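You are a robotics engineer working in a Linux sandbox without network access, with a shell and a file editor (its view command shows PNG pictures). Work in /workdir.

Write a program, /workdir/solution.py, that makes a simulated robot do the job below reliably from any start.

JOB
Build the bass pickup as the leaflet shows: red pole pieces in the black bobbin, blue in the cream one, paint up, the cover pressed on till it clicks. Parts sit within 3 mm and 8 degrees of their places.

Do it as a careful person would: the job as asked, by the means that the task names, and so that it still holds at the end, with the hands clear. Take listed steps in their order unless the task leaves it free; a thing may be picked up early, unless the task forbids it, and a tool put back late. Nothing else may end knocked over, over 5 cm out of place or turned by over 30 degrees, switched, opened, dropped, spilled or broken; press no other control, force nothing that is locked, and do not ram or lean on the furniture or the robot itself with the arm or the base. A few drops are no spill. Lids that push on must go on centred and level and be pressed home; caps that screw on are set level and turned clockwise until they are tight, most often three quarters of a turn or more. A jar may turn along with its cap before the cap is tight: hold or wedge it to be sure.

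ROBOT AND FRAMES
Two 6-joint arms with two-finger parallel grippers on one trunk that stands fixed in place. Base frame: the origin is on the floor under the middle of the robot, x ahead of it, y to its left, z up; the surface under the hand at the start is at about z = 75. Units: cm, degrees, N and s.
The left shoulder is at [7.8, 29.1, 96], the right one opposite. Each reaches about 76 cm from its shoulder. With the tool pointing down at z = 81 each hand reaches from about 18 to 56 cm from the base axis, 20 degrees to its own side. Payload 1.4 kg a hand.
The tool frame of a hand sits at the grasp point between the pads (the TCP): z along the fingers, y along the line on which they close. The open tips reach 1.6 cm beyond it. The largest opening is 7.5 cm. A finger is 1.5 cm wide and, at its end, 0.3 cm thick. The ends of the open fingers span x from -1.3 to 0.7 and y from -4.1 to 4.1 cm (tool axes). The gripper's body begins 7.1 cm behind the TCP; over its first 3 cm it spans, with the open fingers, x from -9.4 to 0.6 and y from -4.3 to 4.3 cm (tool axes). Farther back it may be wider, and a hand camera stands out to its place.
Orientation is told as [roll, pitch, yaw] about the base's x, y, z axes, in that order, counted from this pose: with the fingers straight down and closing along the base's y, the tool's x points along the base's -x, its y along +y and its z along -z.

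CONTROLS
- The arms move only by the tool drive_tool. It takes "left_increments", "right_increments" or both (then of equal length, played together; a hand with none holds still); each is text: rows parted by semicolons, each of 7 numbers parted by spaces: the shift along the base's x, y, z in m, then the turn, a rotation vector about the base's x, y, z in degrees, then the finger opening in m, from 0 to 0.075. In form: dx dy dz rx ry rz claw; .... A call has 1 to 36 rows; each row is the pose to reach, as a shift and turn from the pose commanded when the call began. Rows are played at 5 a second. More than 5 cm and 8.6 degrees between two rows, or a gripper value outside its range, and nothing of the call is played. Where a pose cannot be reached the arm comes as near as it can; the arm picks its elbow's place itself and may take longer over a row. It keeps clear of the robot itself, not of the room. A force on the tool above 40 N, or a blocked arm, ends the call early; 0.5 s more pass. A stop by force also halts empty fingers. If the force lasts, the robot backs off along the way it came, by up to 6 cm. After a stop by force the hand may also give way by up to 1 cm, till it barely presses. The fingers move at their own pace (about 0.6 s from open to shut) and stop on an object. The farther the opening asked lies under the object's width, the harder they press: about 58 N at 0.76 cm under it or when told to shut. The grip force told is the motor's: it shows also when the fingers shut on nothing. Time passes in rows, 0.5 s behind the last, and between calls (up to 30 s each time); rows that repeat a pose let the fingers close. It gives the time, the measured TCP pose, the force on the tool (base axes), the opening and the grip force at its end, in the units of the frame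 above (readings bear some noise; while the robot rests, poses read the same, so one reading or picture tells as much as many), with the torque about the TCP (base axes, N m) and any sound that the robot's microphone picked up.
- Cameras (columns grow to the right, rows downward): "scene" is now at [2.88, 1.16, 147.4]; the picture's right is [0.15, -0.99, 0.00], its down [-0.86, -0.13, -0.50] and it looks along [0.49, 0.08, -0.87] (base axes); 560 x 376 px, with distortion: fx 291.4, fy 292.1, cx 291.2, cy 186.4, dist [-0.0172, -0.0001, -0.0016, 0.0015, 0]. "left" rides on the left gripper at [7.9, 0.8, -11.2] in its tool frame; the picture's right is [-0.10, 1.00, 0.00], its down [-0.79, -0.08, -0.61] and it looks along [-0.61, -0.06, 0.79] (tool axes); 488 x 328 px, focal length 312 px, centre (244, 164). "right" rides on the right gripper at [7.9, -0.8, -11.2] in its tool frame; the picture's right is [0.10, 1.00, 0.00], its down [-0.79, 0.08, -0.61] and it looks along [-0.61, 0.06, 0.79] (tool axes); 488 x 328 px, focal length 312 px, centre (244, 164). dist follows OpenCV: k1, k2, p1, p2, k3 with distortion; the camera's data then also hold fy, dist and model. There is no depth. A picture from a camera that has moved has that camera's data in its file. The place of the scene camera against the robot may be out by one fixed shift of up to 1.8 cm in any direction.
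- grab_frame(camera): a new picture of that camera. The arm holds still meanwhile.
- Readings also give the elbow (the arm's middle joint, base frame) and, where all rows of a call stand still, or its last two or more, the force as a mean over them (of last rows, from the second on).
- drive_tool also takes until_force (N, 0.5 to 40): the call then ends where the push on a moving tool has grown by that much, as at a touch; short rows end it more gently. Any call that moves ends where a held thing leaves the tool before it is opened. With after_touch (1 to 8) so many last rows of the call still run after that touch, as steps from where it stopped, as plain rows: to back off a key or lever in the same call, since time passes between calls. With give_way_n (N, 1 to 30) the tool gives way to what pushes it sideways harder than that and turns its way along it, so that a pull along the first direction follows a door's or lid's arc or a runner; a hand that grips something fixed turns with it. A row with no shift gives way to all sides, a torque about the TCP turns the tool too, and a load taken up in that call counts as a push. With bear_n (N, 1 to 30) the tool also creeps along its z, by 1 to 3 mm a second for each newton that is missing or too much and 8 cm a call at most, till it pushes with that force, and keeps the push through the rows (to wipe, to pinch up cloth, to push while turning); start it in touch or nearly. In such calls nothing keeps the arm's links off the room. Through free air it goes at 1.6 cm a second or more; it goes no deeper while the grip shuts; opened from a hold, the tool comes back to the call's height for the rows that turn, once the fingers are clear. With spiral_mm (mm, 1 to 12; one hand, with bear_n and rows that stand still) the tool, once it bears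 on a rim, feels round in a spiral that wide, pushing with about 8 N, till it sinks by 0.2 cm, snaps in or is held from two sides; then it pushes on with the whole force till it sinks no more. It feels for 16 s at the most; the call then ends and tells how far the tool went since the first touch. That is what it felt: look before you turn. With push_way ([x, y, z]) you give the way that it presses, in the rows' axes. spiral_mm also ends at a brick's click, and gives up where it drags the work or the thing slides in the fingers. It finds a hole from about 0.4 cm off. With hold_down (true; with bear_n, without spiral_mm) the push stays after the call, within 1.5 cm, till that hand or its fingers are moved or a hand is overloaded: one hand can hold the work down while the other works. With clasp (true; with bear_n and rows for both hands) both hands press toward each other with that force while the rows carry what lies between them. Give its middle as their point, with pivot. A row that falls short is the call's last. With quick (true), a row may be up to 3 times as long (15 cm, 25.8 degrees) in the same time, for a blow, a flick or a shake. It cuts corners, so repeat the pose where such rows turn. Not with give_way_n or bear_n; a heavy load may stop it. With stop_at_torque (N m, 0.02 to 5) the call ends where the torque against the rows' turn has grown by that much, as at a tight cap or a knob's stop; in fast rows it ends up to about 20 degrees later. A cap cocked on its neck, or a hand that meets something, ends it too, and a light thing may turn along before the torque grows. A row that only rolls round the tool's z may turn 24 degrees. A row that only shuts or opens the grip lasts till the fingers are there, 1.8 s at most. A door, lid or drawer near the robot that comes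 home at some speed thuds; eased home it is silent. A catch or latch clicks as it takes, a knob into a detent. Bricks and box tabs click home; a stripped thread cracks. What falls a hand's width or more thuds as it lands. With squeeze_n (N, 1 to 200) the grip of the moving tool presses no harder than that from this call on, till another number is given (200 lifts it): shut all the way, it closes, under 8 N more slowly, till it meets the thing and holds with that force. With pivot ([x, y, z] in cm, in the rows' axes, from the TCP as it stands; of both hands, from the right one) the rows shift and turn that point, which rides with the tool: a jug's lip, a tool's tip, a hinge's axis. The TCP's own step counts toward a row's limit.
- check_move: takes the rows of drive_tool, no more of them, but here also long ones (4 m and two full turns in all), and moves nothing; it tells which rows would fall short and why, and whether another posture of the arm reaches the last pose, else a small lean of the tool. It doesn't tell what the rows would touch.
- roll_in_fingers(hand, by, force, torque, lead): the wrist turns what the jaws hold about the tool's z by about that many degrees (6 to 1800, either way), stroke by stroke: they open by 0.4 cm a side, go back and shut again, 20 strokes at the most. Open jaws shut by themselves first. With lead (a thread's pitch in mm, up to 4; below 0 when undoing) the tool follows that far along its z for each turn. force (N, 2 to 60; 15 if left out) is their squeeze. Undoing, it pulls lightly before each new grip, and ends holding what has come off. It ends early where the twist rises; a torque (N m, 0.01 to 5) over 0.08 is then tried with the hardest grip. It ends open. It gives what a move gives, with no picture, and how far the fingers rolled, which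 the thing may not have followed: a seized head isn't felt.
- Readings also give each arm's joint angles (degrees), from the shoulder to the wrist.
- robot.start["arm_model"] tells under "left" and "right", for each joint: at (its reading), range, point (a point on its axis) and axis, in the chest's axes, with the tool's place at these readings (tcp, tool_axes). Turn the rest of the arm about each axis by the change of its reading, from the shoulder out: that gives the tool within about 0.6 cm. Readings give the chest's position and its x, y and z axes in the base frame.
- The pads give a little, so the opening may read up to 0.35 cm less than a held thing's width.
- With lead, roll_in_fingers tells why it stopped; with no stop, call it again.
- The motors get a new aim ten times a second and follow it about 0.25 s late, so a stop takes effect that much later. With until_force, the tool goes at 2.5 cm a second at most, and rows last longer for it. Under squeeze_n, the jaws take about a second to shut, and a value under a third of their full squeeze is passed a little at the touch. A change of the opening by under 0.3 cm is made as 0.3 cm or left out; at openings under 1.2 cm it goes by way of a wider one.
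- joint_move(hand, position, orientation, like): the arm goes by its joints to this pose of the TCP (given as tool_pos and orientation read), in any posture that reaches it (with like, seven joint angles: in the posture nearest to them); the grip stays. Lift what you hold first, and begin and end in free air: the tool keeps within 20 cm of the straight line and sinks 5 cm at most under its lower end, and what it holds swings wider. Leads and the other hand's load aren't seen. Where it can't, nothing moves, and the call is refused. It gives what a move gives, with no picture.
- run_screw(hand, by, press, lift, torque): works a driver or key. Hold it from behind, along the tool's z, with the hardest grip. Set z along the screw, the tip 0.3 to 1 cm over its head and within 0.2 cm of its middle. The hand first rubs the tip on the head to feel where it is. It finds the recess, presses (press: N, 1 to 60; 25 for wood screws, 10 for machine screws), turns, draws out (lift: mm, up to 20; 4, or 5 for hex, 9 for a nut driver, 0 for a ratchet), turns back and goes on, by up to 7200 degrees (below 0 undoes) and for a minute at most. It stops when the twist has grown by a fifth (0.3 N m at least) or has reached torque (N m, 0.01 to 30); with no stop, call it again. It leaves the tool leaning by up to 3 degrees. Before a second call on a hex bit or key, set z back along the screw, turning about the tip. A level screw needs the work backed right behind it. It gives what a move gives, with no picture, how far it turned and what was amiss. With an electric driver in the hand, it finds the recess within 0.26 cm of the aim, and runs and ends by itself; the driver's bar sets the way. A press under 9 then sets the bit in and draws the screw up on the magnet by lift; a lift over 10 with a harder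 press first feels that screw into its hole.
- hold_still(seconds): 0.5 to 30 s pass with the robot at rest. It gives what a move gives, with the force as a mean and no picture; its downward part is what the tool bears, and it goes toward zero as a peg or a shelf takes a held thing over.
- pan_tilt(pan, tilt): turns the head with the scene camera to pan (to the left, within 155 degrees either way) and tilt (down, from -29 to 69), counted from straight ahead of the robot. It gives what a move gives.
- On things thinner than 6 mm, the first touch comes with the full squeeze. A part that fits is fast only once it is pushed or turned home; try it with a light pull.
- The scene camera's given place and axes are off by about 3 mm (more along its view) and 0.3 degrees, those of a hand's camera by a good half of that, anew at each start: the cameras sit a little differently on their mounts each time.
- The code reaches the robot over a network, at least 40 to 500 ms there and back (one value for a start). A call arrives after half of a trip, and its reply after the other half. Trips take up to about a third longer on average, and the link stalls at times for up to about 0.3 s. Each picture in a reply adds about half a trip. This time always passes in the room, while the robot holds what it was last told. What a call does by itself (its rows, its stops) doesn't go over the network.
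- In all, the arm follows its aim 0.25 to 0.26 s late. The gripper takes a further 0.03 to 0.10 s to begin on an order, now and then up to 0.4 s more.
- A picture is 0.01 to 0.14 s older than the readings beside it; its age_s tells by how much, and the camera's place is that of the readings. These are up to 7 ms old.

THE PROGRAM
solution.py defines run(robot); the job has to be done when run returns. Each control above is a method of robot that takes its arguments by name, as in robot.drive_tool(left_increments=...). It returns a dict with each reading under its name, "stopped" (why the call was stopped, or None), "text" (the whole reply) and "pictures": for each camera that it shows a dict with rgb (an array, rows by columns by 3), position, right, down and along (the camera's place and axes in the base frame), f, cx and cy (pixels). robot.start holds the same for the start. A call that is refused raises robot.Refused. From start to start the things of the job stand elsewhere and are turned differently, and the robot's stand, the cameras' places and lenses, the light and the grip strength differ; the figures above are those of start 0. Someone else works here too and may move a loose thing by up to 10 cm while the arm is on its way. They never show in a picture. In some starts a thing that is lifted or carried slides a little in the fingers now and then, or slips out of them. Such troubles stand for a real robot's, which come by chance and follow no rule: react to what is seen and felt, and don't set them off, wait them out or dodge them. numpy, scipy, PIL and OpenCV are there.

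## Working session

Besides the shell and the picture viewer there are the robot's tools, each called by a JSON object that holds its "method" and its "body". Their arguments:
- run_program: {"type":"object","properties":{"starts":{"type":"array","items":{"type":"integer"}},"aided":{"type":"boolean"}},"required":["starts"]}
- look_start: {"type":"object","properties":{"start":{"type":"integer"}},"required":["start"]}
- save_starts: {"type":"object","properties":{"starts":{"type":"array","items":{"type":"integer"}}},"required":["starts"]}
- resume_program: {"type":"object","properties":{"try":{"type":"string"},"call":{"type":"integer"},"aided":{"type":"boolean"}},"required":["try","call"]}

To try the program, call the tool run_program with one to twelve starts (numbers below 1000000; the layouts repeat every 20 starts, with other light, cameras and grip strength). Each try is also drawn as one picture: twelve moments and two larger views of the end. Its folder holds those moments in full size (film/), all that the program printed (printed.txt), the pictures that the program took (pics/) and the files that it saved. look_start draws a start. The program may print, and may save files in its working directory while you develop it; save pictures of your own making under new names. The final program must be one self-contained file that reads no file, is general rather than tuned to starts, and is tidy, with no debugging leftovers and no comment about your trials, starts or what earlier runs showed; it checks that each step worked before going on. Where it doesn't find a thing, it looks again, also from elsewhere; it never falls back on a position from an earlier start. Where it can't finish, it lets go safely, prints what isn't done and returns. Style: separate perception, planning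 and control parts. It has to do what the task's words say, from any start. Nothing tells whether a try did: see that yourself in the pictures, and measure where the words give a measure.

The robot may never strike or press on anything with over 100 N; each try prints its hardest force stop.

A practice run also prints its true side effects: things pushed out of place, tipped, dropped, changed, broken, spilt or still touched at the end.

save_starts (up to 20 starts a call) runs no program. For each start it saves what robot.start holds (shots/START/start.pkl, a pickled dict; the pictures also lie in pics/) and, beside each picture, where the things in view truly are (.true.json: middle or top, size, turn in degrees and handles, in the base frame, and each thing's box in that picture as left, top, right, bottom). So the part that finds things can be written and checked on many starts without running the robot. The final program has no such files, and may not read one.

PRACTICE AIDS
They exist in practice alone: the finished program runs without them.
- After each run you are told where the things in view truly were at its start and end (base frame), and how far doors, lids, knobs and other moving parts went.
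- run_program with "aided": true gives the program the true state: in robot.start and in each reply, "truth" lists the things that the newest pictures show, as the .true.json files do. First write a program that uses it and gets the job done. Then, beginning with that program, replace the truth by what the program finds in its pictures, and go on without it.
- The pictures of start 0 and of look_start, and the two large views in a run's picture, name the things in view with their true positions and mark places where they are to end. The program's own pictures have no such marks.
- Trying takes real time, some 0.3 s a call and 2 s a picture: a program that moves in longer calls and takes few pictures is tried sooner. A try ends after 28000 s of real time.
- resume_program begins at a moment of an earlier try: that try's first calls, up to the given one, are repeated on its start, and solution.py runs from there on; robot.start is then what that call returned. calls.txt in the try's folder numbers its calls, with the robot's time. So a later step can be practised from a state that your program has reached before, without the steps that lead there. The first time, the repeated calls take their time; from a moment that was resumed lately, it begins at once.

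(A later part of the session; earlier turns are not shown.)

{"method": "run_program", "body": {"starts": [32,55,4,7,13,16,17,19]}}

```text
start 32: the program ran to its end; ended at 740 s after 392 calls; force stops 0; side effects: none; picture: runs/027_start32/film.png
truly, at the start (base frame, cm): wound bobbin middle [46.4, 24.2, 76.1], turned 96.0 degrees; pole piece middle [23.9, 24.3, 77.0], turned -81.0 degrees; pole piece middle [34.2, 32.9, 76.1], turned 130.0 degrees; pole piece middle [27.2, 27.0, 77.0], turned -16.0 degrees; pole piece middle [27.0, 9.7, 77.0], turned -144.0 degrees; wound bobbin middle [27.3, 36.0, 75.6], turned 57.0 degrees; pole piece middle [25.2, -21.2, 77.0], turned 164.0 degrees; pole piece middle [22.6, -0.7, 76.1], turned 49.0 degrees; pole piece middle [43.4, -21.5, 77.0], turned -20.0 degrees; pole piece middle [44.4, 0.0, 77.0], turned 175.0 degrees; pickup cover middle [34.2, -26.7, 76.6], turned -97.0 degrees; pickup baseplate middle [34.2, 3.0, 76.9], turned -90.0 degrees; pickup work board middle [34.2, 3.0, 75.9], turned -90.0 degrees; pickup leaflet middle [55.7, -10.5, 88.1], turned -93.0 degrees; paper roll middle [52.5, 20.5, 77.8], turned 180.0 degrees; staple strip middle [53.0, 29.0, 75.5], turned -90.0 degrees
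truly, at the end (base frame, cm): wound bobbin middle [35.4, 3.0, 76.8], turned -90.0 degrees; pole piece middle [35.4, 4.0, 77.3], turned -105.0 degrees; pole piece middle [35.4, 0.1, 77.3], turned 46.0 degrees; pole piece middle [35.4, 2.0, 77.3], turned -82.0 degrees; pole piece middle [35.4, 5.8, 77.3], turned -169.0 degrees; wound bobbin middle [33.0, 2.9, 76.8], turned -90.0 degrees; pole piece middle [33.0, 3.9, 77.3], turned -122.0 degrees; pole piece middle [33.0, 0.1, 77.3], turned 71.0 degrees; pole piece middle [33.0, 5.8, 77.3], turned -41.0 degrees; pole piece middle [33.0, 2.0, 77.3], turned -125.0 degrees; pickup cover middle [34.2, 3.0, 77.3], turned -90.0 degrees; paper roll middle [52.5, 20.5, 77.8], turned 180.0 degrees; letter middle [56.8, -45.0, 75.2], turned -178.0 degrees; letter middle [56.8, -45.0, 75.1], turned 180.0 degrees
truly, parts that move: adding machine zero key slides from 0 (shut) to 3 (open) mm: -0 at the start, -0 to -0 on the way, -0 at the end; adding machine one key slides from 0 (shut) to 3 (open) mm: -0 at the start, -0 to -0 on the way, -0 at the end
[55] the left hand was stopped: stopped in row 18 (left hand): the held thing left the tool; the commanded pose is now the measured one.
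The pickup is built.

start 55: the program ran to its end; ended at 901 s after 426 calls; force stops 0; side effects: none; picture: runs/027_start55/film.png
truly, at the start (base frame, cm): wound bobbin middle [61.5, 22.0, 76.7], turned -160.0 degrees; pole piece middle [54.8, 20.3, 77.0], turned -27.0 degrees; pole piece middle [48.1, 27.1, 76.1], turned 110.0 degrees; pole piece middle [56.9, 13.6, 77.0], turned -124.0 degrees; pole piece middle [56.1, 9.7, 77.0], turned 117.0 degrees; wound bobbin middle [47.5, 21.9, 76.6], turned 155.0 degrees; pole piece middle [60.8, -4.2, 75.5], turned -90.0 degrees; pole piece middle [42.6, -29.2, 75.5], turned 179.0 degrees; pole piece middle [37.4, -13.7, 76.1], turned 132.0 degrees; pole piece middle [37.5, -19.9, 75.5], turned 90.0 degrees; pickup cover middle [51.1, -29.9, 76.8], turned 34.0 degrees; pickup baseplate middle [49.2, -2.0, 76.9], turned -90.0 degrees; pickup work board middle [49.2, -2.0, 75.9], turned -90.0 degrees; pickup leaflet middle [70.0, -11.0, 88.1], turned -90.0 degrees
truly, at the end (base frame, cm): wound bobbin middle [50.4, -2.0, 76.8], turned 90.0 degrees; pole piece middle [50.3, -2.9, 77.3], turned -51.0 degrees; pole piece middle [50.4, -4.8, 77.3], turned 77.0 degrees; wound bobbin middle [48.0, -2.0, 76.8], turned 90.0 degrees; pole piece middle [48.0, -4.8, 77.3], turned -73.0 degrees; pole piece middle [48.0, -1.0, 77.3], turned -68.0 degrees; pole piece middle [48.1, 0.9, 77.3], turned 142.0 degrees; pole piece middle [48.0, -2.9, 77.3], turned -91.0 degrees; pickup cover middle [49.2, -2.0, 77.3], turned 90.0 degrees
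truly, parts that move: adding machine plus key slides from 0 (shut) to 3 (open) mm: -0 at the start, -0 to -0 on the way, -0 at the end; adding machine seven key slides from 0 (shut) to 3 (open) mm: -0 at the start, -0 to -0 on the way, -0 at the end; adding machine clear key slides from 0 (shut) to 3 (open) mm: -0 at the start, -0 to -0 on the way, -0 at the end
The pickup is built.

start 4: the program ran to its end; ended at 610 s after 320 calls; force stops 0; side effects: none; picture: runs/027_start4/film.png
truly, at the start (base frame, cm): wound bobbin middle [46.3, 14.5, 76.6], turned 171.0 degrees; pole piece middle [42.5, 21.5, 76.1], turned 79.0 degrees; pole piece middle [31.3, 7.9, 77.0], turned 125.0 degrees; pole piece middle [29.2, 17.1, 77.0], turned 166.0 degrees; pole piece middle [47.6, -3.4, 77.0], turned -46.0 degrees; wound bobbin middle [34.1, 22.0, 76.2], turned -93.0 degrees; pole piece middle [27.7, -12.0, 76.1], turned 135.0 degrees; pole piece middle [34.6, -32.8, 77.0], turned 120.0 degrees; pole piece middle [45.7, -6.6, 77.0], turned 176.0 degrees; pole piece middle [37.3, -31.0, 77.0], turned 95.0 degrees; pickup cover middle [43.2, -23.5, 77.0], turned -90.0 degrees; pickup baseplate middle [39.2, -7.0, 76.9], turned -90.0 degrees; pickup work board middle [39.2, -7.0, 75.9], turned -90.0 degrees; pickup leaflet middle [59.8, -18.7, 88.1], turned -89.0 degrees; label cassette middle [62.0, 42.0, 77.4], turned -90.0 degrees; parcel middle [59.2, 62.0, 78.5], turned -90.0 degrees
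truly, at the end (base frame, cm): wound bobbin middle [40.3, -7.0, 76.8], turned 90.0 degrees; pole piece middle [40.4, -9.9, 77.3], turned 43.0 degrees; pole piece middle [40.4, -4.2, 77.3], turned 92.0 degrees; pole piece middle [40.3, -6.1, 77.3], turned 119.0 degrees; pole piece middle [40.3, -8.0, 77.3], turned -42.0 degrees; wound bobbin middle [38.0, -7.1, 76.8], turned -90.0 degrees; pole piece middle [37.9, -9.9, 77.3], turned 173.0 degrees; pole piece middle [38.0, -8.0, 77.3], turned -150.0 degrees; pickup cover middle [39.2, -7.0, 77.3], turned -90.0 degrees; label cassette middle [62.0, 42.0, 77.4], turned -90.0 degrees
truly, parts that move: adding machine total key slides from 0 (shut) to 3 (open) mm: -0 at the start, -0 to -0 on the way, -0 at the end; adding machine zero key slides from 0 (shut) to 3 (open) mm: -0 at the start, -0 to -0 on the way, -0 at the end
The pickup is built.

start 7: the program ran to its end; ended at 606 s after 350 calls; force stops 0; side effects: none; picture: runs/027_start7/film.png
truly, at the start (base frame, cm): wound bobbin middle [33.6, 38.0, 75.6], turned 178.0 degrees; pole piece middle [52.1, 20.7, 76.1], turned -102.0 degrees; pole piece middle [38.3, 29.7, 76.1], turned -113.0 degrees; pole piece middle [52.7, 24.0, 76.1], turned -131.0 degrees; pole piece middle [29.6, 15.9, 77.0], turned 5.0 degrees; wound bobbin middle [43.6, 25.2, 76.6], turned -68.0 degrees; pole piece middle [34.8, -22.4, 77.0], turned 125.0 degrees; pole piece middle [28.0, -9.7, 76.1], turned 99.0 degrees; pole piece middle [27.9, -19.7, 76.1], turned 64.0 degrees; pole piece middle [28.1, -2.8, 76.1], turned -6.0 degrees; pickup cover middle [43.2, -13.5, 77.0], turned -90.0 degrees; pickup baseplate middle [39.2, 3.0, 76.9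], turned -90.0 degrees; pickup work board middle [39.2, 3.0, 75.9], turned -90.0 degrees; pickup leaflet middle [60.7, -6.4, 88.1], turned -93.0 degrees; paper roll middle [57.5, 20.5, 77.8], turned 180.0 degrees; staple strip middle [58.0, 29.0, 75.5], turned -90.0 degrees
truly, at the end (base frame, cm): wound bobbin middle [40.4, 3.0, 76.8], turned 90.0 degrees; pole piece middle [40.4, 5.9, 77.3], turned -149.0 degrees; pole piece middle [40.3, 0.2, 77.3], turned -79.0 degrees; pole piece middle [40.4, 4.0, 77.3], turned 141.0 degrees; pole piece middle [40.4, 2.1, 77.3], turned -48.0 degrees; wound bobbin middle [38.0, 2.9, 76.8], turned -90.0 degrees; pole piece middle [38.1, 5.8, 77.3], turned 159.0 degrees; pole piece middle [38.0, 2.0, 77.3], turned 129.0 degrees; pole piece middle [38.0, 3.9, 77.3], turned 145.0 degrees; pole piece middle [38.0, 0.1, 77.3], turned 18.0 degrees; pickup cover middle [39.2, 3.0, 77.3], turned -90.0 degrees
truly, parts that move: adding machine total key slides from 0 (shut) to 3 (open) mm: -0 at the start, -0 to -0 on the way, -0 at the end; adding machine zero key slides from 0 (shut) to 3 (open) mm: -0 at the start, -0 to -0 on the way, -0 at the end
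The pickup is built.

start 13: the program ran to its end; ended at 560 s after 308 calls; force stops 0; side effects: none; picture: runs/027_start13/film.png
truly, at the start (base frame, cm): wound bobbin middle [36.7, 31.8, 76.2], turned 94.0 degrees; pole piece middle [30.1, 28.6, 77.0], turned -95.0 degrees; pole piece middle [43.1, 18.5, 77.0], turned 50.0 degrees; pole piece middle [36.2, 19.0, 77.0], turned 150.0 degrees; pole piece middle [42.8, 13.7, 77.0], turned -88.0 degrees; wound bobbin middle [41.0, 23.6, 76.6], turned -168.0 degrees; pole piece middle [26.9, -22.5, 77.0], turned -141.0 degrees; pole piece middle [41.6, -21.5, 77.0], turned -19.0 degrees; pole piece middle [28.4, -26.2, 76.1], turned -142.0 degrees; pole piece middle [38.5, -20.5, 77.0], turned -161.0 degrees; pickup cover middle [38.2, -13.5, 77.0], turned -90.0 degrees; pickup baseplate middle [34.2, 3.0, 76.9], turned -90.0 degrees; pickup work board middle [34.2, 3.0, 75.9], turned -90.0 degrees; paper roll middle [52.5, 20.5, 77.8], turned 180.0 degrees; pickup leaflet middle [55.6, -7.2, 88.1], turned -89.0 degrees; staple strip middle [53.0, 29.0, 75.5], turned -90.0 degrees
truly, at the end (base frame, cm): wound bobbin middle [35.4, 3.0, 76.8], turned -90.0 degrees; pole piece middle [35.4, 0.2, 77.3], turned -168.0 degrees; pole piece middle [35.3, 4.0, 77.3], turned -50.0 degrees; pole piece middle [35.4, 2.1, 77.3], turned 97.0 degrees; pole piece middle [35.3, 5.9, 77.3], turned -74.0 degrees; wound bobbin middle [33.0, 3.0, 76.8], turned 90.0 degrees; pole piece middle [33.0, 4.0, 77.3], turned -80.0 degrees; pole piece middle [33.0, 0.2, 77.3], turned -14.0 degrees; pole piece middle [33.0, 5.9, 77.3], turned -53.0 degrees; pole piece middle [33.0, 2.1, 77.3], turned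 -85.0 degrees; pickup cover middle [34.2, 3.0, 77.3], turned -90.0 degrees; staple strip middle [53.0, 29.0, 75.5], turned -90.0 degrees; label cassette middle [57.0, 52.0, 77.4], turned -90.0 degrees; letter middle [56.8, -45.0, 75.2], turned -178.0 degrees; letter middle [56.8, -45.0, 75.1], turned 180.0 degrees; paper roll middle [52.5, 20.5, 77.8], turned 180.0 degrees
truly, parts that move: adding machine total key slides from 0 (shut) to 3 (open) mm: -0 at the start, -0 to -0 on the way, -0 at the end; adding machine zero key slides from 0 (shut) to 3 (open) mm: -0 at the start, -0 to -0 on the way, -0 at the end
The pickup is built.

start 16: the program ran to its end; ended at 906 s after 465 calls; force stops 0; side effects: none; picture: runs/027_start16/film.png
truly, at the start (base frame, cm): wound bobbin middle [55.4, 19.5, 76.6], turned -90.0 degrees; pole piece middle [43.9, 28.8, 77.0], turned 44.0 degrees; pole piece middle [47.1, 34.0, 76.1], turned 56.0 degrees; pole piece middle [40.5, 21.0, 77.0], turned 172.0 degrees; pole piece middle [42.6, 9.9, 77.0], turned 28.0 degrees; wound bobbin middle [52.7, 28.6, 76.6], turned 156.0 degrees; pole piece middle [44.9, -21.5, 77.0], turned -92.0 degrees; pole piece middle [57.6, -20.6, 77.0], turned -54.0 degrees; pole piece middle [37.4, -7.0, 76.1], turned 63.0 degrees; pole piece middle [60.4, -14.2, 76.1], turned -179.0 degrees; pickup cover middle [53.2, -13.5, 77.0], turned -90.0 degrees
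truly, at the end (base frame, cm): wound bobbin middle [50.5, 3.1, 76.8], turned -90.0 degrees; pole piece middle [50.4, 0.3, 77.3], turned 14.0 degrees; pole piece middle [50.4, 2.1, 77.3], turned 22.0 degrees; pole piece middle [50.5, 4.0, 77.3], turned 126.0 degrees; pole piece middle [50.5, 6.0, 77.3], turned -14.0 degrees; wound bobbin middle [48.1, 3.1, 76.8], turned 90.0 degrees; pole piece middle [48.1, 4.0, 77.3], turned -51.0 degrees; pole piece middle [48.1, 5.9, 77.3], turned -22.0 degrees; pole piece middle [48.1, 2.1, 77.3], turned 79.0 degrees; pole piece middle [48.0, 0.2, 77.3], turned 108.0 degrees; pickup cover middle [49.2, 3.0, 77.4], turned -90.0 degrees
truly, parts that move: adding machine plus key slides from 0 (shut) to 3 (open) mm: -0 at the start, -0 to -0 on the way, -0 at the end
[55] the left hand doesn't get to the black bobbin.
[64] the black bobbin isn't where it was.
[416] the black cover can't be pressed.
[422] the black cover can't be pressed.
[428] the black cover can't be pressed.
[434] the black cover can't be pressed.
[440] the black cover can't be pressed.
[446] the black cover can't be pressed.
[452] the black cover can't be pressed.
[458] the black cover can't be pressed.
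[464] the black cover can't be pressed.
Not done: cover not latched.

start 17: the program ran to its end; ended at 688 s after 381 calls; force stops 0; side effects: none; picture: runs/027_start17/film.png
truly, at the start (base frame, cm): wound bobbin middle [41.8, 29.1, 75.6], turned -41.0 degrees; pole piece middle [57.2, 10.2, 76.1], turned 51.0 degrees; pole piece middle [53.2, 17.0, 77.0], turned -133.0 degrees; pole piece middle [34.7, 7.9, 77.0], turned 22.0 degrees; pole piece middle [50.6, -5.6, 77.0], turned 123.0 degrees; wound bobbin middle [46.6, 10.2, 76.6], turned 25.0 degrees; pole piece middle [46.8, -34.1, 75.5], turned -180.0 degrees; pole piece middle [43.9, -36.1, 76.1], turned 110.0 degrees; pole piece middle [33.2, -19.7, 76.1], turned 35.0 degrees; pole piece middle [34.3, -35.5, 76.1], turned -142.0 degrees; pickup cover middle [48.2, -23.5, 77.0], turned -90.0 degrees; pickup baseplate middle [44.2, -7.0, 76.9], turned -90.0 degrees; pickup work board middle [44.2, -7.0, 75.9], turned -90.0 degrees; pickup leaflet middle [65.0, -16.0, 88.1], turned -90.0 degrees
truly, at the end (base frame, cm): wound bobbin middle [45.4, -7.1, 76.8], turned -90.0 degrees; pole piece middle [45.5, -4.2, 77.3], turned -31.0 degrees; pole piece middle [45.4, -6.1, 77.3], turned 30.0 degrees; pole piece middle [45.4, -8.0, 77.3], turned 154.0 degrees; wound bobbin middle [43.1, -7.1, 76.8], turned -90.0 degrees; pole piece middle [43.1, -8.0, 77.3], turned 105.0 degrees; pole piece middle [43.0, -6.1, 77.3], turned 171.0 degrees; pickup cover middle [44.2, -7.0, 77.3], turned -90.0 degrees
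truly, parts that move: adding machine total key slides from 0 (shut) to 3 (open) mm: -0 at the start, -0 to -0 on the way, -0 at the end; adding machine zero key slides from 0 (shut) to 3 (open) mm: -0 at the start, -0 to -0 on the way, -0 at the end
The pickup is built.

start 19: the program ran to its end; ended at 735 s after 384 calls; force stops 0; side effects: none; picture: runs/027_start19/film.png
truly, at the start (base frame, cm): wound bobbin middle [49.5, 26.3, 76.6], turned 75.0 degrees; pole piece middle [37.4, 27.3, 77.0], turned -142.0 degrees; pole piece middle [48.0, 33.1, 77.0], turned -24.0 degrees; pole piece middle [31.8, 37.8, 76.1], turned -131.0 degrees; pole piece middle [35.7, 21.8, 77.0], turned 65.0 degrees; wound bobbin middle [38.9, 36.5, 76.2], turned -117.0 degrees; pole piece middle [29.4, 8.4, 77.0], turned -153.0 degrees; pole piece middle [32.0, -19.0, 76.1], turned 57.0 degrees; pole piece middle [27.6, 4.5, 75.5], turned 92.0 degrees; pole piece middle [47.0, 7.5, 77.0], turned 117.0 degrees; pickup cover middle [43.2, -8.5, 77.0], turned -90.0 degrees; pickup baseplate middle [39.2, 8.0, 76.9], turned -90.0 degrees; pickup work board middle [39.2, 8.0, 75.9], turned -90.0 degrees; pickup leaflet middle [60.6, -1.2, 88.1], turned -88.0 degrees; paper roll middle [57.5, 25.5, 77.8], turned 180.0 degrees; staple strip middle [58.0, 34.0, 75.5], turned -90.0 degrees
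truly, at the end (base frame, cm): wound bobbin middle [40.4, 8.0, 76.8], turned -90.0 degrees; pole piece middle [40.4, 7.1, 77.3], turned 144.0 degrees; pole piece middle [40.3, 5.2, 77.3], turned -110.0 degrees; pole piece middle [40.3, 10.9, 77.3], turned 138.0 degrees; pole piece middle [40.4, 9.0, 77.3], turned 19.0 degrees; wound bobbin middle [38.0, 8.0, 76.8], turned 90.0 degrees; pole piece middle [37.9, 10.9, 77.3], turned -171.0 degrees; pole piece middle [38.0, 7.1, 77.3], turned 69.0 degrees; pole piece middle [38.1, 5.2, 77.3], turned 73.0 degrees; pole piece middle [38.0, 9.0, 77.3], turned 156.0 degrees; pickup cover middle [39.2, 8.0, 77.3], turned -90.0 degrees; staple strip middle [58.0, 34.0, 75.5], turned -90.0 degrees; tax form middle [33.5, -77.0, 75.6], its own corners [[17.1, -71.0, 73.5], [23.6, -91.6, 75.1], [50.1, -83.0, 75.8], [43.4, -62.4, 75.8]], 100% lying open; wad of receipts middle [43.0, -72.0, 75.4], turned -76.0 degrees; paper roll middle [57.5, 25.5, 77.8], turned 180.0 degrees; pickup baseplate middle [39.2, 8.0, 76.9], turned -90.0 degrees
truly, parts that move: adding machine zero key slides from 0 (shut) to 3 (open) mm: -0 at the start, -0 to -0 on the way, -0 at the end; adding machine one key slides from 0 (shut) to 3 (open) mm: -0 at the start, -0 to -0 on the way, -0 at the end
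The pickup is built.
```

```bash
cd /workdir && cp -r src bak/src_c6c && wc -l src/* && cat dev/build.sh && cat tmp/log.sh && tmp/log.sh 027_start16 | tail -80
```

```text
   163 src/a_geometry.py
   140 src/b_shapes.py
   254 src/c_vision.py
   174 src/d_calibration.py
   223 src/e_scene.py
   322 src/f_finding.py
   360 src/g_planning.py
   164 src/h_control.py
   169 src/i_workshop.py
   206 src/j_assembly.py
   158 src/k_job.py
  2333 total
#!/bin/bash
# build.sh [extra files]: development build with recorder;  R="run call" to resume
cd /workdir; cat src/*.py dev/rec.py "$@" > solution.py
if [ -n "$R" ]; then set -- $R; echo "RESUME=('$(basename $(ls -d runs/$1* | head -1))',$2)" >> solution.py; fi
python3 -m py_compile solution.py
#!/bin/bash
# log.sh run [extra grep -v pattern]
grep -v "\]    ray\|\] track\|\] found\|\] trial\|\] in place\|\] press \|\] pick error\|\] lowered\|\] grasp  ${2:+\|$2}" /workdir/runs/$1*/say.txt -h | cut -c1-170
[25] LOOK 388 445 [ 11.  -16.   14.8  -1.7  -0.7  -0.5]
[41] PLAN black bobbin [ 6.27 16.57  0.6 ] left 31.68 yaw -90 pitch -30 roll 0 3.6
[45] LOOK 146 179 [-5.9  1.7 -2.5  0.3  0.9 -0.4]
[47] LOOK 43 111 [ 3.7  7.4  2.   0.3 -1.5  1.2]
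[49] LOOK 114 168 [-2.  -7.1  0.1  0.1  0.1 -0.4]
[51] LOOK 82 153 [ 0.1 -2.5  0.   0.1  0.1 -0.5]
[53] LOOK 42 129 [ 5.4 11.5  4.1  0.2 -1.5  1.2]
[55] LOOK 56 177 [ 6.7  2.7  1.  -0.6 -1.5  0.2]
[55] TROUBLE Trying again: the left hand doesn't get to the black bobbin. ['fetch', 'pick']
[57] LOOK 84 89 [-1.3  2.2 -3.3  0.4  1.   0. ]
[61] LOOK 25 71 [ 2.2  1.3 -1.8  0.3 -1.3  0.1]
[61] inspected black bobbin [ 1.29 16.5   0.6 ] [-5.16  0.92 -0.06] 0 [-0. -0.  1.] 0.45
[61] PLAN black bobbin [ 1.29 16.5   0.6 ] left 19.66 yaw 73 pitch -30 roll 0 3.6
[64] TROUBLE Trying again: the black bobbin isn't where it was. ['fetch', 'pick']
[101] PLAN black bobbin [-0.5  17.16  0.6 ] left 25.83 yaw -109 pitch -30 roll 0 3.6
[118] PECK [ 0.15 -0.81 16.11] sunk -0.38 lag 4.56 [-0.3 -0.2  0. ] aim [0. 0.]
[120] PECK [-0.06 -1.41 12.74] sunk 2.82 lag 2.09 [-0.5 -0.  -0.3] aim [-0.08  0.23]
[125] PLAN cream bobbin [ 3.54 25.67  0.6 ] left 15.19 yaw -24 pitch -30 roll 0 3.6
[141] PECK [ 0.39  0.43 11.18] sunk 4.61 lag 0.7 [0.3 0.  0.2] aim [0. 0.]
[146] PLAN red pole [-5.29 25.89  1.05] left 8.59 yaw -1 pitch -28 roll 0 2.3
[162] PECK [ 2.52  0.39 10.95] sunk 1.03 lag 4.62 [-0.2 -0.3 -0. ] aim [0. 0.]
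[164] PECK [0.62 0.49 6.25] sunk 5.73 lag 1.19 [-0.2 -0.  -0.1] aim [-0.08 -0.01]
[169] PLAN red pole [-2.11 31.13  0.05] left 9.25 yaw 6 pitch -28 roll 0 2.3
[185] PECK [ 1.24 -0.39  5.63] sunk 6.32 lag 0.34 [-0.3 -0.6 -0.2] aim [0. 0.]
[190] PLAN red pole [-8.7  18.05  1.05] left 9.15 yaw -13 pitch -20 roll 0 2.3
[206] PECK [ 0.43 -0.5   5.34] sunk 6.64 lag 0.19 [-0.  -0.3 -0.2] aim [0. 0.]
[211] PLAN red pole [-6.56  6.9   1.05] left 11.18 yaw -27 pitch -20 roll 0 2.3
[227] PECK [0.42 0.04 3.59] sunk 8.39 lag -1.28 [ 0.   0.2 -0.1] aim [0. 0.]
[232] PLAN blue pole [  8.49 -23.61   1.05] right 7.58 yaw 11 pitch -20 roll 0 2.3
[242] LOOK 14 18 [ 0.3 -0.   0.3  0.  -0.1 -0. ]
[244] grasp SLID [-2.4  0.1 -0.7 -0.  -3.5  0.1] 24 24 0.6 23 33 [-2.4  0.1 -0.7 -0.  -3.5  0.1] 0.81
[253] PECK [ 2.05 -0.28 11.99] sunk -0.04 lag 5.31 [ 0.3 -0.5  0.3] aim [0. 0.]
[255] PECK [-1.2  -0.89 11.77] sunk 0.21 lag 5.03 [-0.1  0.1  0.3] aim [-0.08 -0.01]
[257] PECK [0.3  0.87 1.86] sunk 10.14 lag -2.58 [0.  0.1 0.3] aim [-0.03  0.08]
[260] PLAN blue pole [ -4.28 -24.53   1.05] right 9.06 yaw 13 pitch -20 roll 0 2.3
[276] PECK [-0.28  0.25  7.9 ] sunk 4.09 lag 2.19 [ 0.2  0.  -0.2] aim [0. 0.]
[281] PLAN blue pole [-11.79  -9.95   0.05] right 12.76 yaw 37 pitch -20 roll 0 2.3
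[299] PECK [-0.38  0.07  5.81] sunk 6.17 lag 0.77 [ 0.1  0.2 -0.1] aim [0. 0.]
[304] PLAN blue pole [ 11.23 -17.18   0.05] right 14.77 yaw 1 pitch -28 roll 0 2.3
[320] PECK [-0.11  1.34 12.16] sunk -0.23 lag 5.28 [ 0.9 -0.1  0.2] aim [0. 0.]
[322] PECK [-0.69  0.68 12.09] sunk -0.15 lag 5.41 [0.7 0.1 0.1] aim [-0.08 -0.01]
[324] PECK [-0.27 -0.8  12.15] sunk -0.2 lag 5.13 [0.6 0.1 0.1] aim [ 0.03 -0.12]
[326] PECK [ 1.7   2.06 11.57] sunk 0.35 lag 4.65 [ 1.  -0.   0.3] aim [0.21 0.04]
[328] PECK [ 0.23 -0.22 12.02] sunk -0.07 lag 5.44 [ 0.7 -0.1  0.3] aim [0.21 0.04]
[330] PECK [ 0.49  1.02 11.9 ] sunk 0.05 lag 5.24 [ 0.6 -0.2  0.2] aim [0.09 0.14]
[332] PECK [-1.12 -1.2  12.12] sunk -0.17 lag 5.17 [ 0.7 -0.1  0. ] aim [-0.12  0.03]
[334] PECK [ 1.03 -1.31 12.01] sunk -0.06 lag 5.36 [ 0.7 -0.2  0.2] aim [-0.03  0.08]
[336] PECK [ 0.61 -0.65 11.97] sunk -0.03 lag 5.37 [ 0.6 -0.4  0.1] aim [-0.15  0.09]
[338] PECK [-0.34 -0.72 12.1 ] sunk -0.19 lag 5.19 [1.1 0.3 0.1] aim [-0.27  0.14]
[340] PECK [ 1.04  1.46 11.66] sunk 0.26 lag 5.16 [ 0.9 -0.3 -0. ] aim [-0.19  0.23]
[342] PECK [-2.   -0.08 12.27] sunk -0.32 lag 5.51 [0.7 0.  0.1] aim [-0.38  0.22]
[344] PECK [-1.16 -0.39 12.13] sunk -0.17 lag 5.19 [0.5 0.1 0.1] aim [-0.19  0.23]
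[345] set down [-7.  -2.5  2.1] 0 pitch -27.75
[350] down -0.13 1 0.27
[358] LOOK 155 255 [ 1.8 -2.8 -3.3 -0.5  0.3 -0.2]
[358] inspected blue pole [-7.38 -2.26  1.05] [-0.55  0.3   0.13] 0 [-0. -0.  1.] 0.86
[358] PLAN blue pole [-7.38 -2.26  1.05] left 12.73 yaw -37 pitch -20 roll 0 2.3
[364] LOOK 299 441 [ 0.4 -2.6 -3.4 -0.2 -0.4 -0.1]
[377] PECK [-0.53  0.22  2.97] sunk 9.03 lag -2.04 [ 0.   0.  -0.1] aim [0. 0.]
[386] PLAN black cover [  4.03 -16.51   1.05] right 11.27 yaw 90 pitch -20 roll 0 6.6
[396] grasp SLID [-1.6  0.1 -2.1  0.5 -0.3 -0. ] 217 226 0 117 138 [-1.6  0.1 -2.1  0.5 -0.3 -0. ] 5.21
[401] grasp SLID [ 0.3 -0.1  0.6 -0.3  2.8  0.1] 184 226 0 56 105 [ 0.3 -0.1  0.6 -0.3  2.8  0.1] 5.21
[405] grasp SLID [ 0.7 -0.  -0.2 -0.   1.8 -0.1] 204 225 0 103 125 [ 0.7 -0.  -0.2 -0.   1.8 -0.1] 5.21
[405] PECK [ 0.05 -0.75  6.55] sunk 4.71 lag -0.01 [-0.8  0.1 -0.1] aim [0. 0.]
[416] TROUBLE Trying again: the black cover can't be pressed. ['latch', 'press']
[422] TROUBLE Trying again: the black cover can't be pressed. ['latch', 'press']
[428] TROUBLE Trying again: the black cover can't be pressed. ['latch', 'press']
[434] TROUBLE Trying again: the black cover can't be pressed. ['latch', 'press']
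[440] TROUBLE Trying again: the black cover can't be pressed. ['latch', 'press']
[446] TROUBLE Trying again: the black cover can't be pressed. ['latch', 'press']
[452] TROUBLE Trying again: the black cover can't be pressed. ['latch', 'press']
[458] TROUBLE Trying again: the black cover can't be pressed. ['latch', 'press']
[464] TROUBLE Trying again: the black cover can't be pressed. ['latch', 'press']
```

```bash
cd /workdir && cat src/g_planning.py
```

```text
# ======================================================================================
# Planning: grips, places and ways
# ======================================================================================

@dataclass
class Handling:
    """How a kind of part is gripped and brought into its place (cm)."""
    opening: float  # of the fingers on the way to the part
    release: float  # of the fingers when they let go of it
    depth: float    # of the finger tips below its top
    rim: float      # above its place, where it lands if it is off
    push: float     # below the rim, to try whether it goes in
    capture: float  # how far off it may be and still go in
    squeeze: float  # of the fingers (N)


HANDLING = {"pole": Handling(2.3, 1.55, 0.85, BOBBIN_HIGH, 0.7, 0.05, 40),
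            "bobbin": Handling(3.6, 2.8, 0.7, PIN_TOP - SEAT, 0.55, 0.1, 20),
            "cover": Handling(6.6, 6.0, 0.9, BOBBIN_HIGH, 0.6, 0.08, 20)}
PITCH_RANGE = (-46, 41)
STANDS_UP_TO = 12


def slots():
    """The parts in their places, in the order of the leaflet."""
    rows = (("black", "red", PIN_X), ("cream", "blue", -PIN_X))
    return ([Part("bobbin", shade, Pose(None, (x, 0, SEAT + BOBBIN_HIGH))) for shade, _, x in rows]
            + [Part("pole", paint, Pose(None, (x, y * np.sign(x), SEAT + POLE_LONG)))
               for _, paint, x in rows for y in BORE_Y]
            + [Part("cover", "black", Pose(None, (0, 0, SEAT + COVER_HIGH)))])


def tip_at(point, axes):
    """The hand's pose that has the middle of its finger tips at a point."""
    return Pose(axes, point - axes @ TIP)


def lowest_tip_at(point, yaw, pitch):
    """The hand's pose that has the lowest corner of its finger tips at the height of a point."""
    axes = tool_axes(yaw, pitch)
    return tip_at(point + TIP_REACH[pitch > 0] * abs(axes[2, 0]) * EZ, axes)


def by_the_ends(grasp):
    """Whether a pole piece is held along its length."""
    return abs(grasp.R[1, 2]) > 0.8


def upward(pose):
    """The way up along the fingers' faces."""
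    return unit(EZ - pose.R[2, 1] * pose.R[:, 1])


# The robot stops a move that brings this outline of a hand into its deck, or near its arm's foot or upper arm.
DECK = Solid.between((-40, -43.3, 77.8), (16.55, 43.3, 86.9))
FOOT_RADIUS, UPPER_ARM_RADIUS = 4.6, 4.95
HAND_OUTLINE = np.array([(x, y * side, z) for side in (1, 0, -1) for x, y, z in (
    (0.6, 3.8, 1.6), (0.6, 5, -2), (-4, 5, -2), (0.6, 6.2, -5.8), (-5, 6.2, -5.6), (-9, 6.2, -5.4), (-9, 5.8, -7.8),
    (-1.8, 6.3, -7.5), (4, 3, -11), (8.4, 1.4, -11.3), (9.6, 1.6, -13.2), (0, 3, -16))])


def room_to_body(chain, q):
    tool, (foot, shoulder, elbow, *_), _ = chain.frames(q)
    points = tool(HAND_OUTLINE)
    return min(DECK.distance(points).min(),
               distance_to_segment(points, foot - 7 * EZ, foot + 2 * EZ).min() - FOOT_RADIUS,
               distance_to_segment(points, shoulder, elbow).min() - UPPER_ARM_RADIUS)


def comfort(hand, poses):
    """How freely the arm can take these poses: the least distance of a joint from its limit in
    degrees, or of the hand from the robot's body in millimetres. Negative if out of reach."""
    least, q = 90.0, None
    for pose in poses:
        q = hand.joints_for(pose, q)
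        if q is None:
            return -90.0
        least = min(least, hand.chain.margin(q), np.degrees(q[2] - Chain.STRAIGHT_ELBOW) - 10,
                    10 * room_to_body(hand.chain, q) + 5)
    return least


def viewpoint(hand, point, distance, axes):
    """The hand's pose that shows a point in the picture's middle column, clear of the fingers."""
    return Pose(axes, point - axes @ hand.model.mount(distance * unit([0, -0.3, 1])))


def sees(hand, pose, point, solids):
    """Whether the hand's camera has a free view of a point, past solids and the robot's deck."""
    eye = pose(hand.model.mount.p)
    return in_sight(point[None] + 0.3 * EZ, eye, solids)[0] and in_sight(point[None], eye, [hand.deck], 0.8)[0]


def bearing(hand, point):
    """The yaw at which the arm reaches straight out to a point."""
    reach = np.asarray(point) - hand.calibration.board.inv(hand.chain.points[0])
    return np.degrees(np.arctan2(reach[1], reach[0]))


def cheapest(options, *extra_costs):
    """The option (cost, ...) whose cost plus extra costs is least, with that sum as its cost; or None."""
    best, least = None, np.inf
    for cost, *option in sorted(options, key=lambda o: o[0]):
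        for extra_cost in extra_costs:
            if cost < least:
                cost += extra_cost(*option)
        if cost < least:
            best, least = (cost, *option), cost
    return best


class Planner:
    """Chooses among poses of the hands. A `grasp` is the pose of a part in the hand's frame."""

    SPOTS = [np.array([x, y, 0.0]) for x in (-7, -4.5, -2, 1, 4, 7) for y in np.arange(-22.5, 23, 2.5)]
    # Ways, as their cost and how far they bow from the straight line; None moves the joints evenly.
    BOWS = [(0, (0, 0, 0)), (3, (-3, 0, 0)), (4, None), (7, (-7, 0, 0)), (10, (4, 0, 3))]

    def __init__(self, scene, hands):
        self.scene, self.hands = scene, hands
        self.failures = []

    def strain(self, hand, pose, opening, part, rise=3.5):
        """The cost of working at a pose: more where the camera's view is blocked or work has failed
        before, and infinite if the hand doesn't fit there or can't reach it."""
        up = upward(pose)
        gap = self.scene.clearance([pose.shifted(up * h) for h in (0, 0.7, 1.5, 3)], opening, [part])
        ease = comfort(hand, [pose.shifted(up * h) for h in (0, rise / 2, rise)]) if gap > 0.04 else -1
        if ease < 4:
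            return np.inf
        twists = [pose.twist_to(failed) for other, failed in self.failures if other is hand]
        failed = sum(np.linalg.norm(t[:3]) < 4 and np.linalg.norm(t[3:]) < np.radians(18) for t in twists)
        blind = not sees(hand, pose, pose(TIP), self.scene.around(part))
        return 0.6 * max(0, 25 - ease) + 2 * max(0, 12 - ease) + 30 * max(0, 0.4 - gap) + 15 * failed + 25 * blind

    def grips(self, hand, part):
        """Poses of the hand around a part, as (cost, hand, pose, opening)."""
        handling, ahead = HANDLING[part.kind], bearing(hand, part.middle)
        if part.kind != "pole":
            poses = self.block_grips(part, handling)
        elif abs(part.tilt - 90) > 70:
            top = part.middle + POLE_LONG / 2 * EZ
            poses = [(0.3 * abs(pitch) + 0.04 * abs(yaw) + 40 * less,
                      lowest_tip_at(top + (less - handling.depth) * EZ, ahead + yaw, pitch))
                     for yaw in range(-105, 106, 15) for pitch in (0, -10, -20, -28, -35, -43, 12, 24, 35)
                     for less in (0, 0.2)]
        else:
            poses = [(8 * abs(along - 0.7) + 40 * less + 0.5 * max(0, -25 - pitch),
                      lowest_tip_at(part.pose((0, 0, -along)) + (less - 0.39) * EZ, part.heading + yaw, pitch))
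                     for yaw in (0, 180) for pitch in range(-43, 39, 3)
                     for along in (0.45, 0.7, 1.0, 1.3) for less in (0, 0.15)]
        return [(0.15 * abs(ahead) + cost + narrow, hand, pose, opening) for cost, pose in poses
                for narrow, opening in ((0, handling.opening), (6, handling.release + 0.15))]

    @staticmethod
    def end_grips(hand, part):
        """Grips on the two ends of a lying pole piece, for one that lies against something."""
        axis = part.pose.R[:, 2]
        for side, pitch, aside, height in itertools.product((1, -1), (0, 15, -15, 30, -30), (0, 0.3, -0.3), (-0.3, -0.05)):
            level = lowest_tip_at(aside * unit(np.cross(axis, EZ)) + height * EZ, part.heading + 90 * side, pitch)
            pose = Pose(turn_onto(axis * [1, 1, 0], axis), part.middle) @ level
            yield 30 + 0.3 * abs(pitch) + 20 * (abs(aside) + height), hand, pose, POLE_LONG + 1.0

    @staticmethod
    def block_grips(part, handling):
        """Grips across a bobbin or cover. If it is tilted sideways the hand may stay more upright,
        with the tips below both outer corners. The cover is best taken nearer to the camera's end,
        so that the baseplate shows beyond it."""
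        nearer = 1.5 * (part.kind == "cover")
        roll = np.degrees(np.arcsin(part.pose.R[2, 0]))
        slope = np.degrees(np.arcsin(part.pose.R[2, 1]))
        for back in range(0, int(min(abs(roll) + 3, 39)), 6):
            frame = Pose(part.pose.R @ about(EY, np.sign(roll) * back), part.middle)
            corner = (about(EY, -back) @ (part.half * [-1, 0, 1]))[2]
            depth = max(handling.depth - 0.25 * (back > 0), 0.5) - corner - 0.15 * (back > 12)
            for along, yaw, pitch, less in itertools.product((0, 1.5, -1.5, 3, -3), (90, -90),
                                                             (0, -10, -20, -30, 12, 24), (0, 0.2)[:2 - (back > 12)]):
                yield ((3 + 2 * nearer) * abs(along + nearer * np.sign(yaw)) + 0.3 * abs(pitch) + 2 * back + 25 * less
                       + 0.1 * abs(pitch - slope * np.sign(yaw)),
                       frame @ lowest_tip_at(np.array([0, along, less - depth]), yaw, pitch))

    def release_height(self, pose, slot, part):
        """How far above its place a part has to be let go to keep the fingers clear."""
        handling = HANDLING[slot.kind]
        for height in np.arange(0.1, handling.rim - 0.5, 0.1):
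            if self.scene.clearance([pose.shifted(EZ * height)], handling.release, [part]) > 0.12:
                return height
        return None

    def insertion(self, hand, part, grasp, slot):
        """The best way to put a gripped part in its place: (cost, the part's pose there), or None."""
        handling, ahead = HANDLING[slot.kind], bearing(hand, slot.pose.p)
        if angle_between(grasp.R[:, 2], -EZ) > 36 or abs(grasp.R[1, 2]) > 0.14:
            return None
        if slot.kind == "pole":
            upright = turn_onto(TOOL_DOWN @ grasp.R[:, 2], EZ) @ TOOL_DOWN @ grasp.R
            options = [(0.04 * abs(yaw), Pose(about(EZ, ahead + yaw) @ upright, slot.pose.p))
                       for yaw in range(-90, 91, 15)]
        else:
            options = [(0.0, Pose(about(EZ, yaw), slot.pose.p)) for yaw in (0, 180)]

        def strain(goal):
            pose = (goal @ grasp.inv).shifted(EZ * (handling.rim - 0.55))
            return 2 * self.strain(hand, pose, handling.release, part, 3.0)
        return cheapest(options, strain)

    def pressing(self, part, point):
        """A pose in which closed finger tips stand on a point of a part: (cost, hand, pose), or None."""
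        options = [(0.1 * abs(yaw - bearing(hand, point)) + 0.1 * abs(bearing(hand, point)), hand,
                    tip_at(point, tool_axes(yaw))) for hand in self.hands for yaw in range(-90, 91, 15)]
        return cheapest(options, lambda hand, pose: self.strain(hand, pose.shifted(EZ * 0.6), 0, part, 2.0))

    def direct(self, part, slot):
        """A grip with which the part can go straight to its place: (cost, hand, pose, opening), or None."""
        known = {}

        def strain(hand, pose, opening):
            grasp = pose.inv @ part.pose
            key = (hand.side, *np.round(grasp.R[:, 2], 2), *np.round(grasp.p, 1))
            if key not in known:
                known[key] = self.insertion(hand, part, grasp, slot)
            return known[key][0] + self.strain(hand, pose, opening, part) if known[key] else np.inf
        return cheapest([g for hand in self.hands for g in self.grips(hand, part)], strain)

    @staticmethod
    def standing_pitch(grasp):
        """The pitch of the hand at which a gripped part is upright."""
        return np.degrees(np.arctan2(grasp.R[0, 2], -grasp.R[2, 2]))

    def left_tilt(self, grasp):
        """How far from upright a gripped part stays when the hand pitches as far as it can."""
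        pitch = self.standing_pitch(grasp)
        return 90 if by_the_ends(grasp) else abs(pitch - np.clip(pitch, *PITCH_RANGE))

    def raising(self, part):
        """A grip with which a lying pole piece can be stood up, or None."""
        options = [(cost + 3 * self.left_tilt(pose.inv @ part.pose), hand, pose, opening)
                   for h in self.hands for cost, hand, pose, opening in self.grips(h, part)
                   if self.left_tilt(pose.inv @ part.pose) < STANDS_UP_TO - 1]
        return cheapest(options, lambda hand, pose, opening: self.strain(hand, pose, opening, part, 2.5))

    def any_grip(self, part):
        options = [(cost + 0.2 * angle_between(pose.R[:, 2], -EZ), hand, pose, opening)
                   for h in self.hands for cost, hand, pose, opening in self.grips(h, part)]
        if part.kind == "pole" and part.tilt > 160:
            options = [option for option in options if angle_between(option[2].R[:, 2], -EZ) > 15]
        if part.kind == "pole" and abs(part.tilt - 90) < 25:
            options += [grip for hand in self.hands for grip in self.end_grips(hand, part)]
        return cheapest(options, lambda hand, pose, opening: self.strain(hand, pose, opening, part, 2.5))

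    def grip(self, part, slot):
        """The best grip on a part: one for a slot if there is any, else one to set it down with."""
        plan = slot and self.direct(part, slot)
        if plan:
            return plan
        plan = (part.kind == "pole" and self.raising(part)) or self.any_grip(part)
        return plan and (plan[0] + 40, *plan[1:])

    def set_down(self, hand, part, grasp):
        """Where to put a gripped part on the board for a new grip: upright if the hand can turn it
        that far, else lying so that it can be stood up from there. Gives the part's pose, or None."""
        wanted = self.standing_pitch(grasp)
        stands = part.kind != "pole" or self.left_tilt(grasp) < STANDS_UP_TO
        if not stands:
            wanted = 0 if by_the_ends(grasp) else wanted - 90 * np.sign(wanted)
        pitch = np.clip(wanted, *PITCH_RANGE)
        pitches = [p for p in (pitch, pitch - 3 * np.sign(pitch), pitch - 6 * np.sign(pitch))
                   if abs(p - wanted) < (STANDS_UP_TO + 1 if stands else 58)]
        others = [solid for solid in self.scene.solids([part]) if solid not in SUPPORTS[:2]]
        options = []
        for spot in self.SPOTS:
            room = min(solid.distance(spot + 0.3 * EZ) for solid in others)
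            ahead = bearing(hand, spot)
            if room > part.half[0] + 0.9:
                cost = 4 * max(0, 4 - room) + 0.25 * np.linalg.norm(spot - part.middle) + 0.2 * np.linalg.norm(spot)
                options += [(cost + 2 * abs(p - wanted) + (0 if stands else 0.2 * abs(abs(yaw) - 80)), spot,
                             tool_axes(ahead + yaw, p) @ grasp.R) for yaw in range(-105, 106, 15) for p in pitches]

        def placed(spot, R):
            if part.kind != "pole":
                R = turn_onto(R[:, 2], EZ) @ R if abs(grasp.R[1, 2]) < 0.14 else R
            moved = part.at(Pose(R, spot + R[:, 2] * part.half[2]))
            return moved.at(moved.pose.shifted(-EZ * moved.solid().surface()[:, 2].min()))

        def strain(spot, R):
            moved = placed(spot, R)
            points = moved.solid().surface()
            if (np.abs(points[:, :2]) > np.subtract(BOARD_HALF, 0.5)).any() or min(
                    solid.distance(points).min() for solid in others) < 0.8:
                return np.inf
            return self.strain(hand, moved.pose @ grasp.inv, hand.loosened, part, 2.5)

        def outlook(spot, R):
            if stands:
                return 0
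            real, part.pose = part.pose, placed(spot, turn_onto(R[:, 2], R[:, 2] * [1, 1, 0]) @ R).pose
            plan, part.pose = self.raising(part), real
            return 0.5 * max(0, plan[0] - 35) if plan else 25
        best = cheapest(options, strain, outlook)
        return best and placed(*best[1:]).pose

    def dropping(self, hand):
        """A pose of the hand over the clearest spot of the board that it reaches."""
        others = [solid for solid in self.scene.solids([hand.load]) if solid not in SUPPORTS[:2]]
        options = [(-min(solid.distance(spot + 0.3 * EZ) for solid in others), tip_at(spot + 3.5 * EZ, tool_axes(yaw)))
                   for spot in self.SPOTS for yaw in bearing(hand, spot) + np.array([0, 45, -45])]
        best = cheapest(options, lambda pose: self.strain(hand, pose.shifted(-2.5 * EZ), hand.loosened, hand.load))
        if best is None:
            raise Trouble(f"no room for the {hand.load}")
        return best[1]

    def view(self, hand, point, distance, yaw, pitch):
        """The pose nearest to a wanted one from which the hand's camera shows a point, or None."""
        options = [(abs(more_yaw) / 2.5 + abs(more_pitch) + 2 * abs(farther),
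                    viewpoint(hand, point, distance + farther, tool_axes(yaw + more_yaw, pitch + more_pitch)))
                   for more_yaw in (0, 15, -15, 30, -30, 50, -50, 75, -75)
                   for more_pitch in (0, -8, 8, -16, 16, -26, 26, -38) for farther in (0, -4, 5)]
        for _, pose in sorted(options, key=lambda option: option[0]):
            if (sees(hand, pose, point, SUPPORTS[:2]) and self.scene.clearance([pose], hand.FULL_OPENING) > 2.0
                    and comfort(hand, [pose]) > 10 and self.route(hand, pose, hand.FULL_OPENING)):
                return pose
        return None

    def route(self, hand, goal, opening):
        """Poses that take the hand through free air from above where it is to above a goal, or None."""
        start, board = hand.pose, hand.calibration.board.inv
        but, carried = ([hand.load], hand.load.at(hand.grasp).solid().surface()) if hand.load else ([], None)
        ease_now, ease_then = comfort(hand, [start]), comfort(hand, [goal])
        shares = np.linspace(0, 1, 31)

        def lack(ease):
            return np.inf if ease < min(0, ease_now - 2) else max(0, min(12, ease_now, ease_then) - 2 - ease)

        def tightness(gap):
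            return 25 * max(0, 1.3 - gap) if gap > 0.25 else np.inf

        @functools.cache
        def ends(rise):
            height = min(start(TIP)[2], goal(TIP)[2]) + rise
            return [pose.shifted(upward(pose) * max(0, height - pose(TIP)[2])) for pose in (start, goal)]

        @functools.cache
        def poses(rise, bow):
            first, last = ends(rise)
            q_first, q_last = hand.joints_for(first), hand.joints_for(last)
            swung = [board @ hand.model.hand(q_first + (q_last - q_first) * s) for s in shares]
            if bow is None:
                return swung
            aside = np.outer(np.sqrt(np.abs(np.sin(np.pi * shares))), bow)
            tips = first(TIP) + np.outer(shares, last(TIP) - first(TIP)) + aside
            return [tip_at(tip, pose.R) for tip, pose in zip(tips, swung)]

        best = cheapest([(rise + cost, rise, bow) for rise in (0, 1, 2, 3, 4.5, 6, 8, 11, 16, 22) for cost, bow in self.BOWS],
                        lambda rise, _: max(lack(comfort(hand, [blend(end, top, s) for s in (0.3, 0.6, 1)]))
                                            for end, top in zip((start, goal), ends(rise))),
                        lambda *way: tightness(self.scene.clearance(poses(*way), opening, but, carried)),
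                        lambda *way: 2 * lack(comfort(hand, poses(*way))))
        return best and poses(*best[1:])
```

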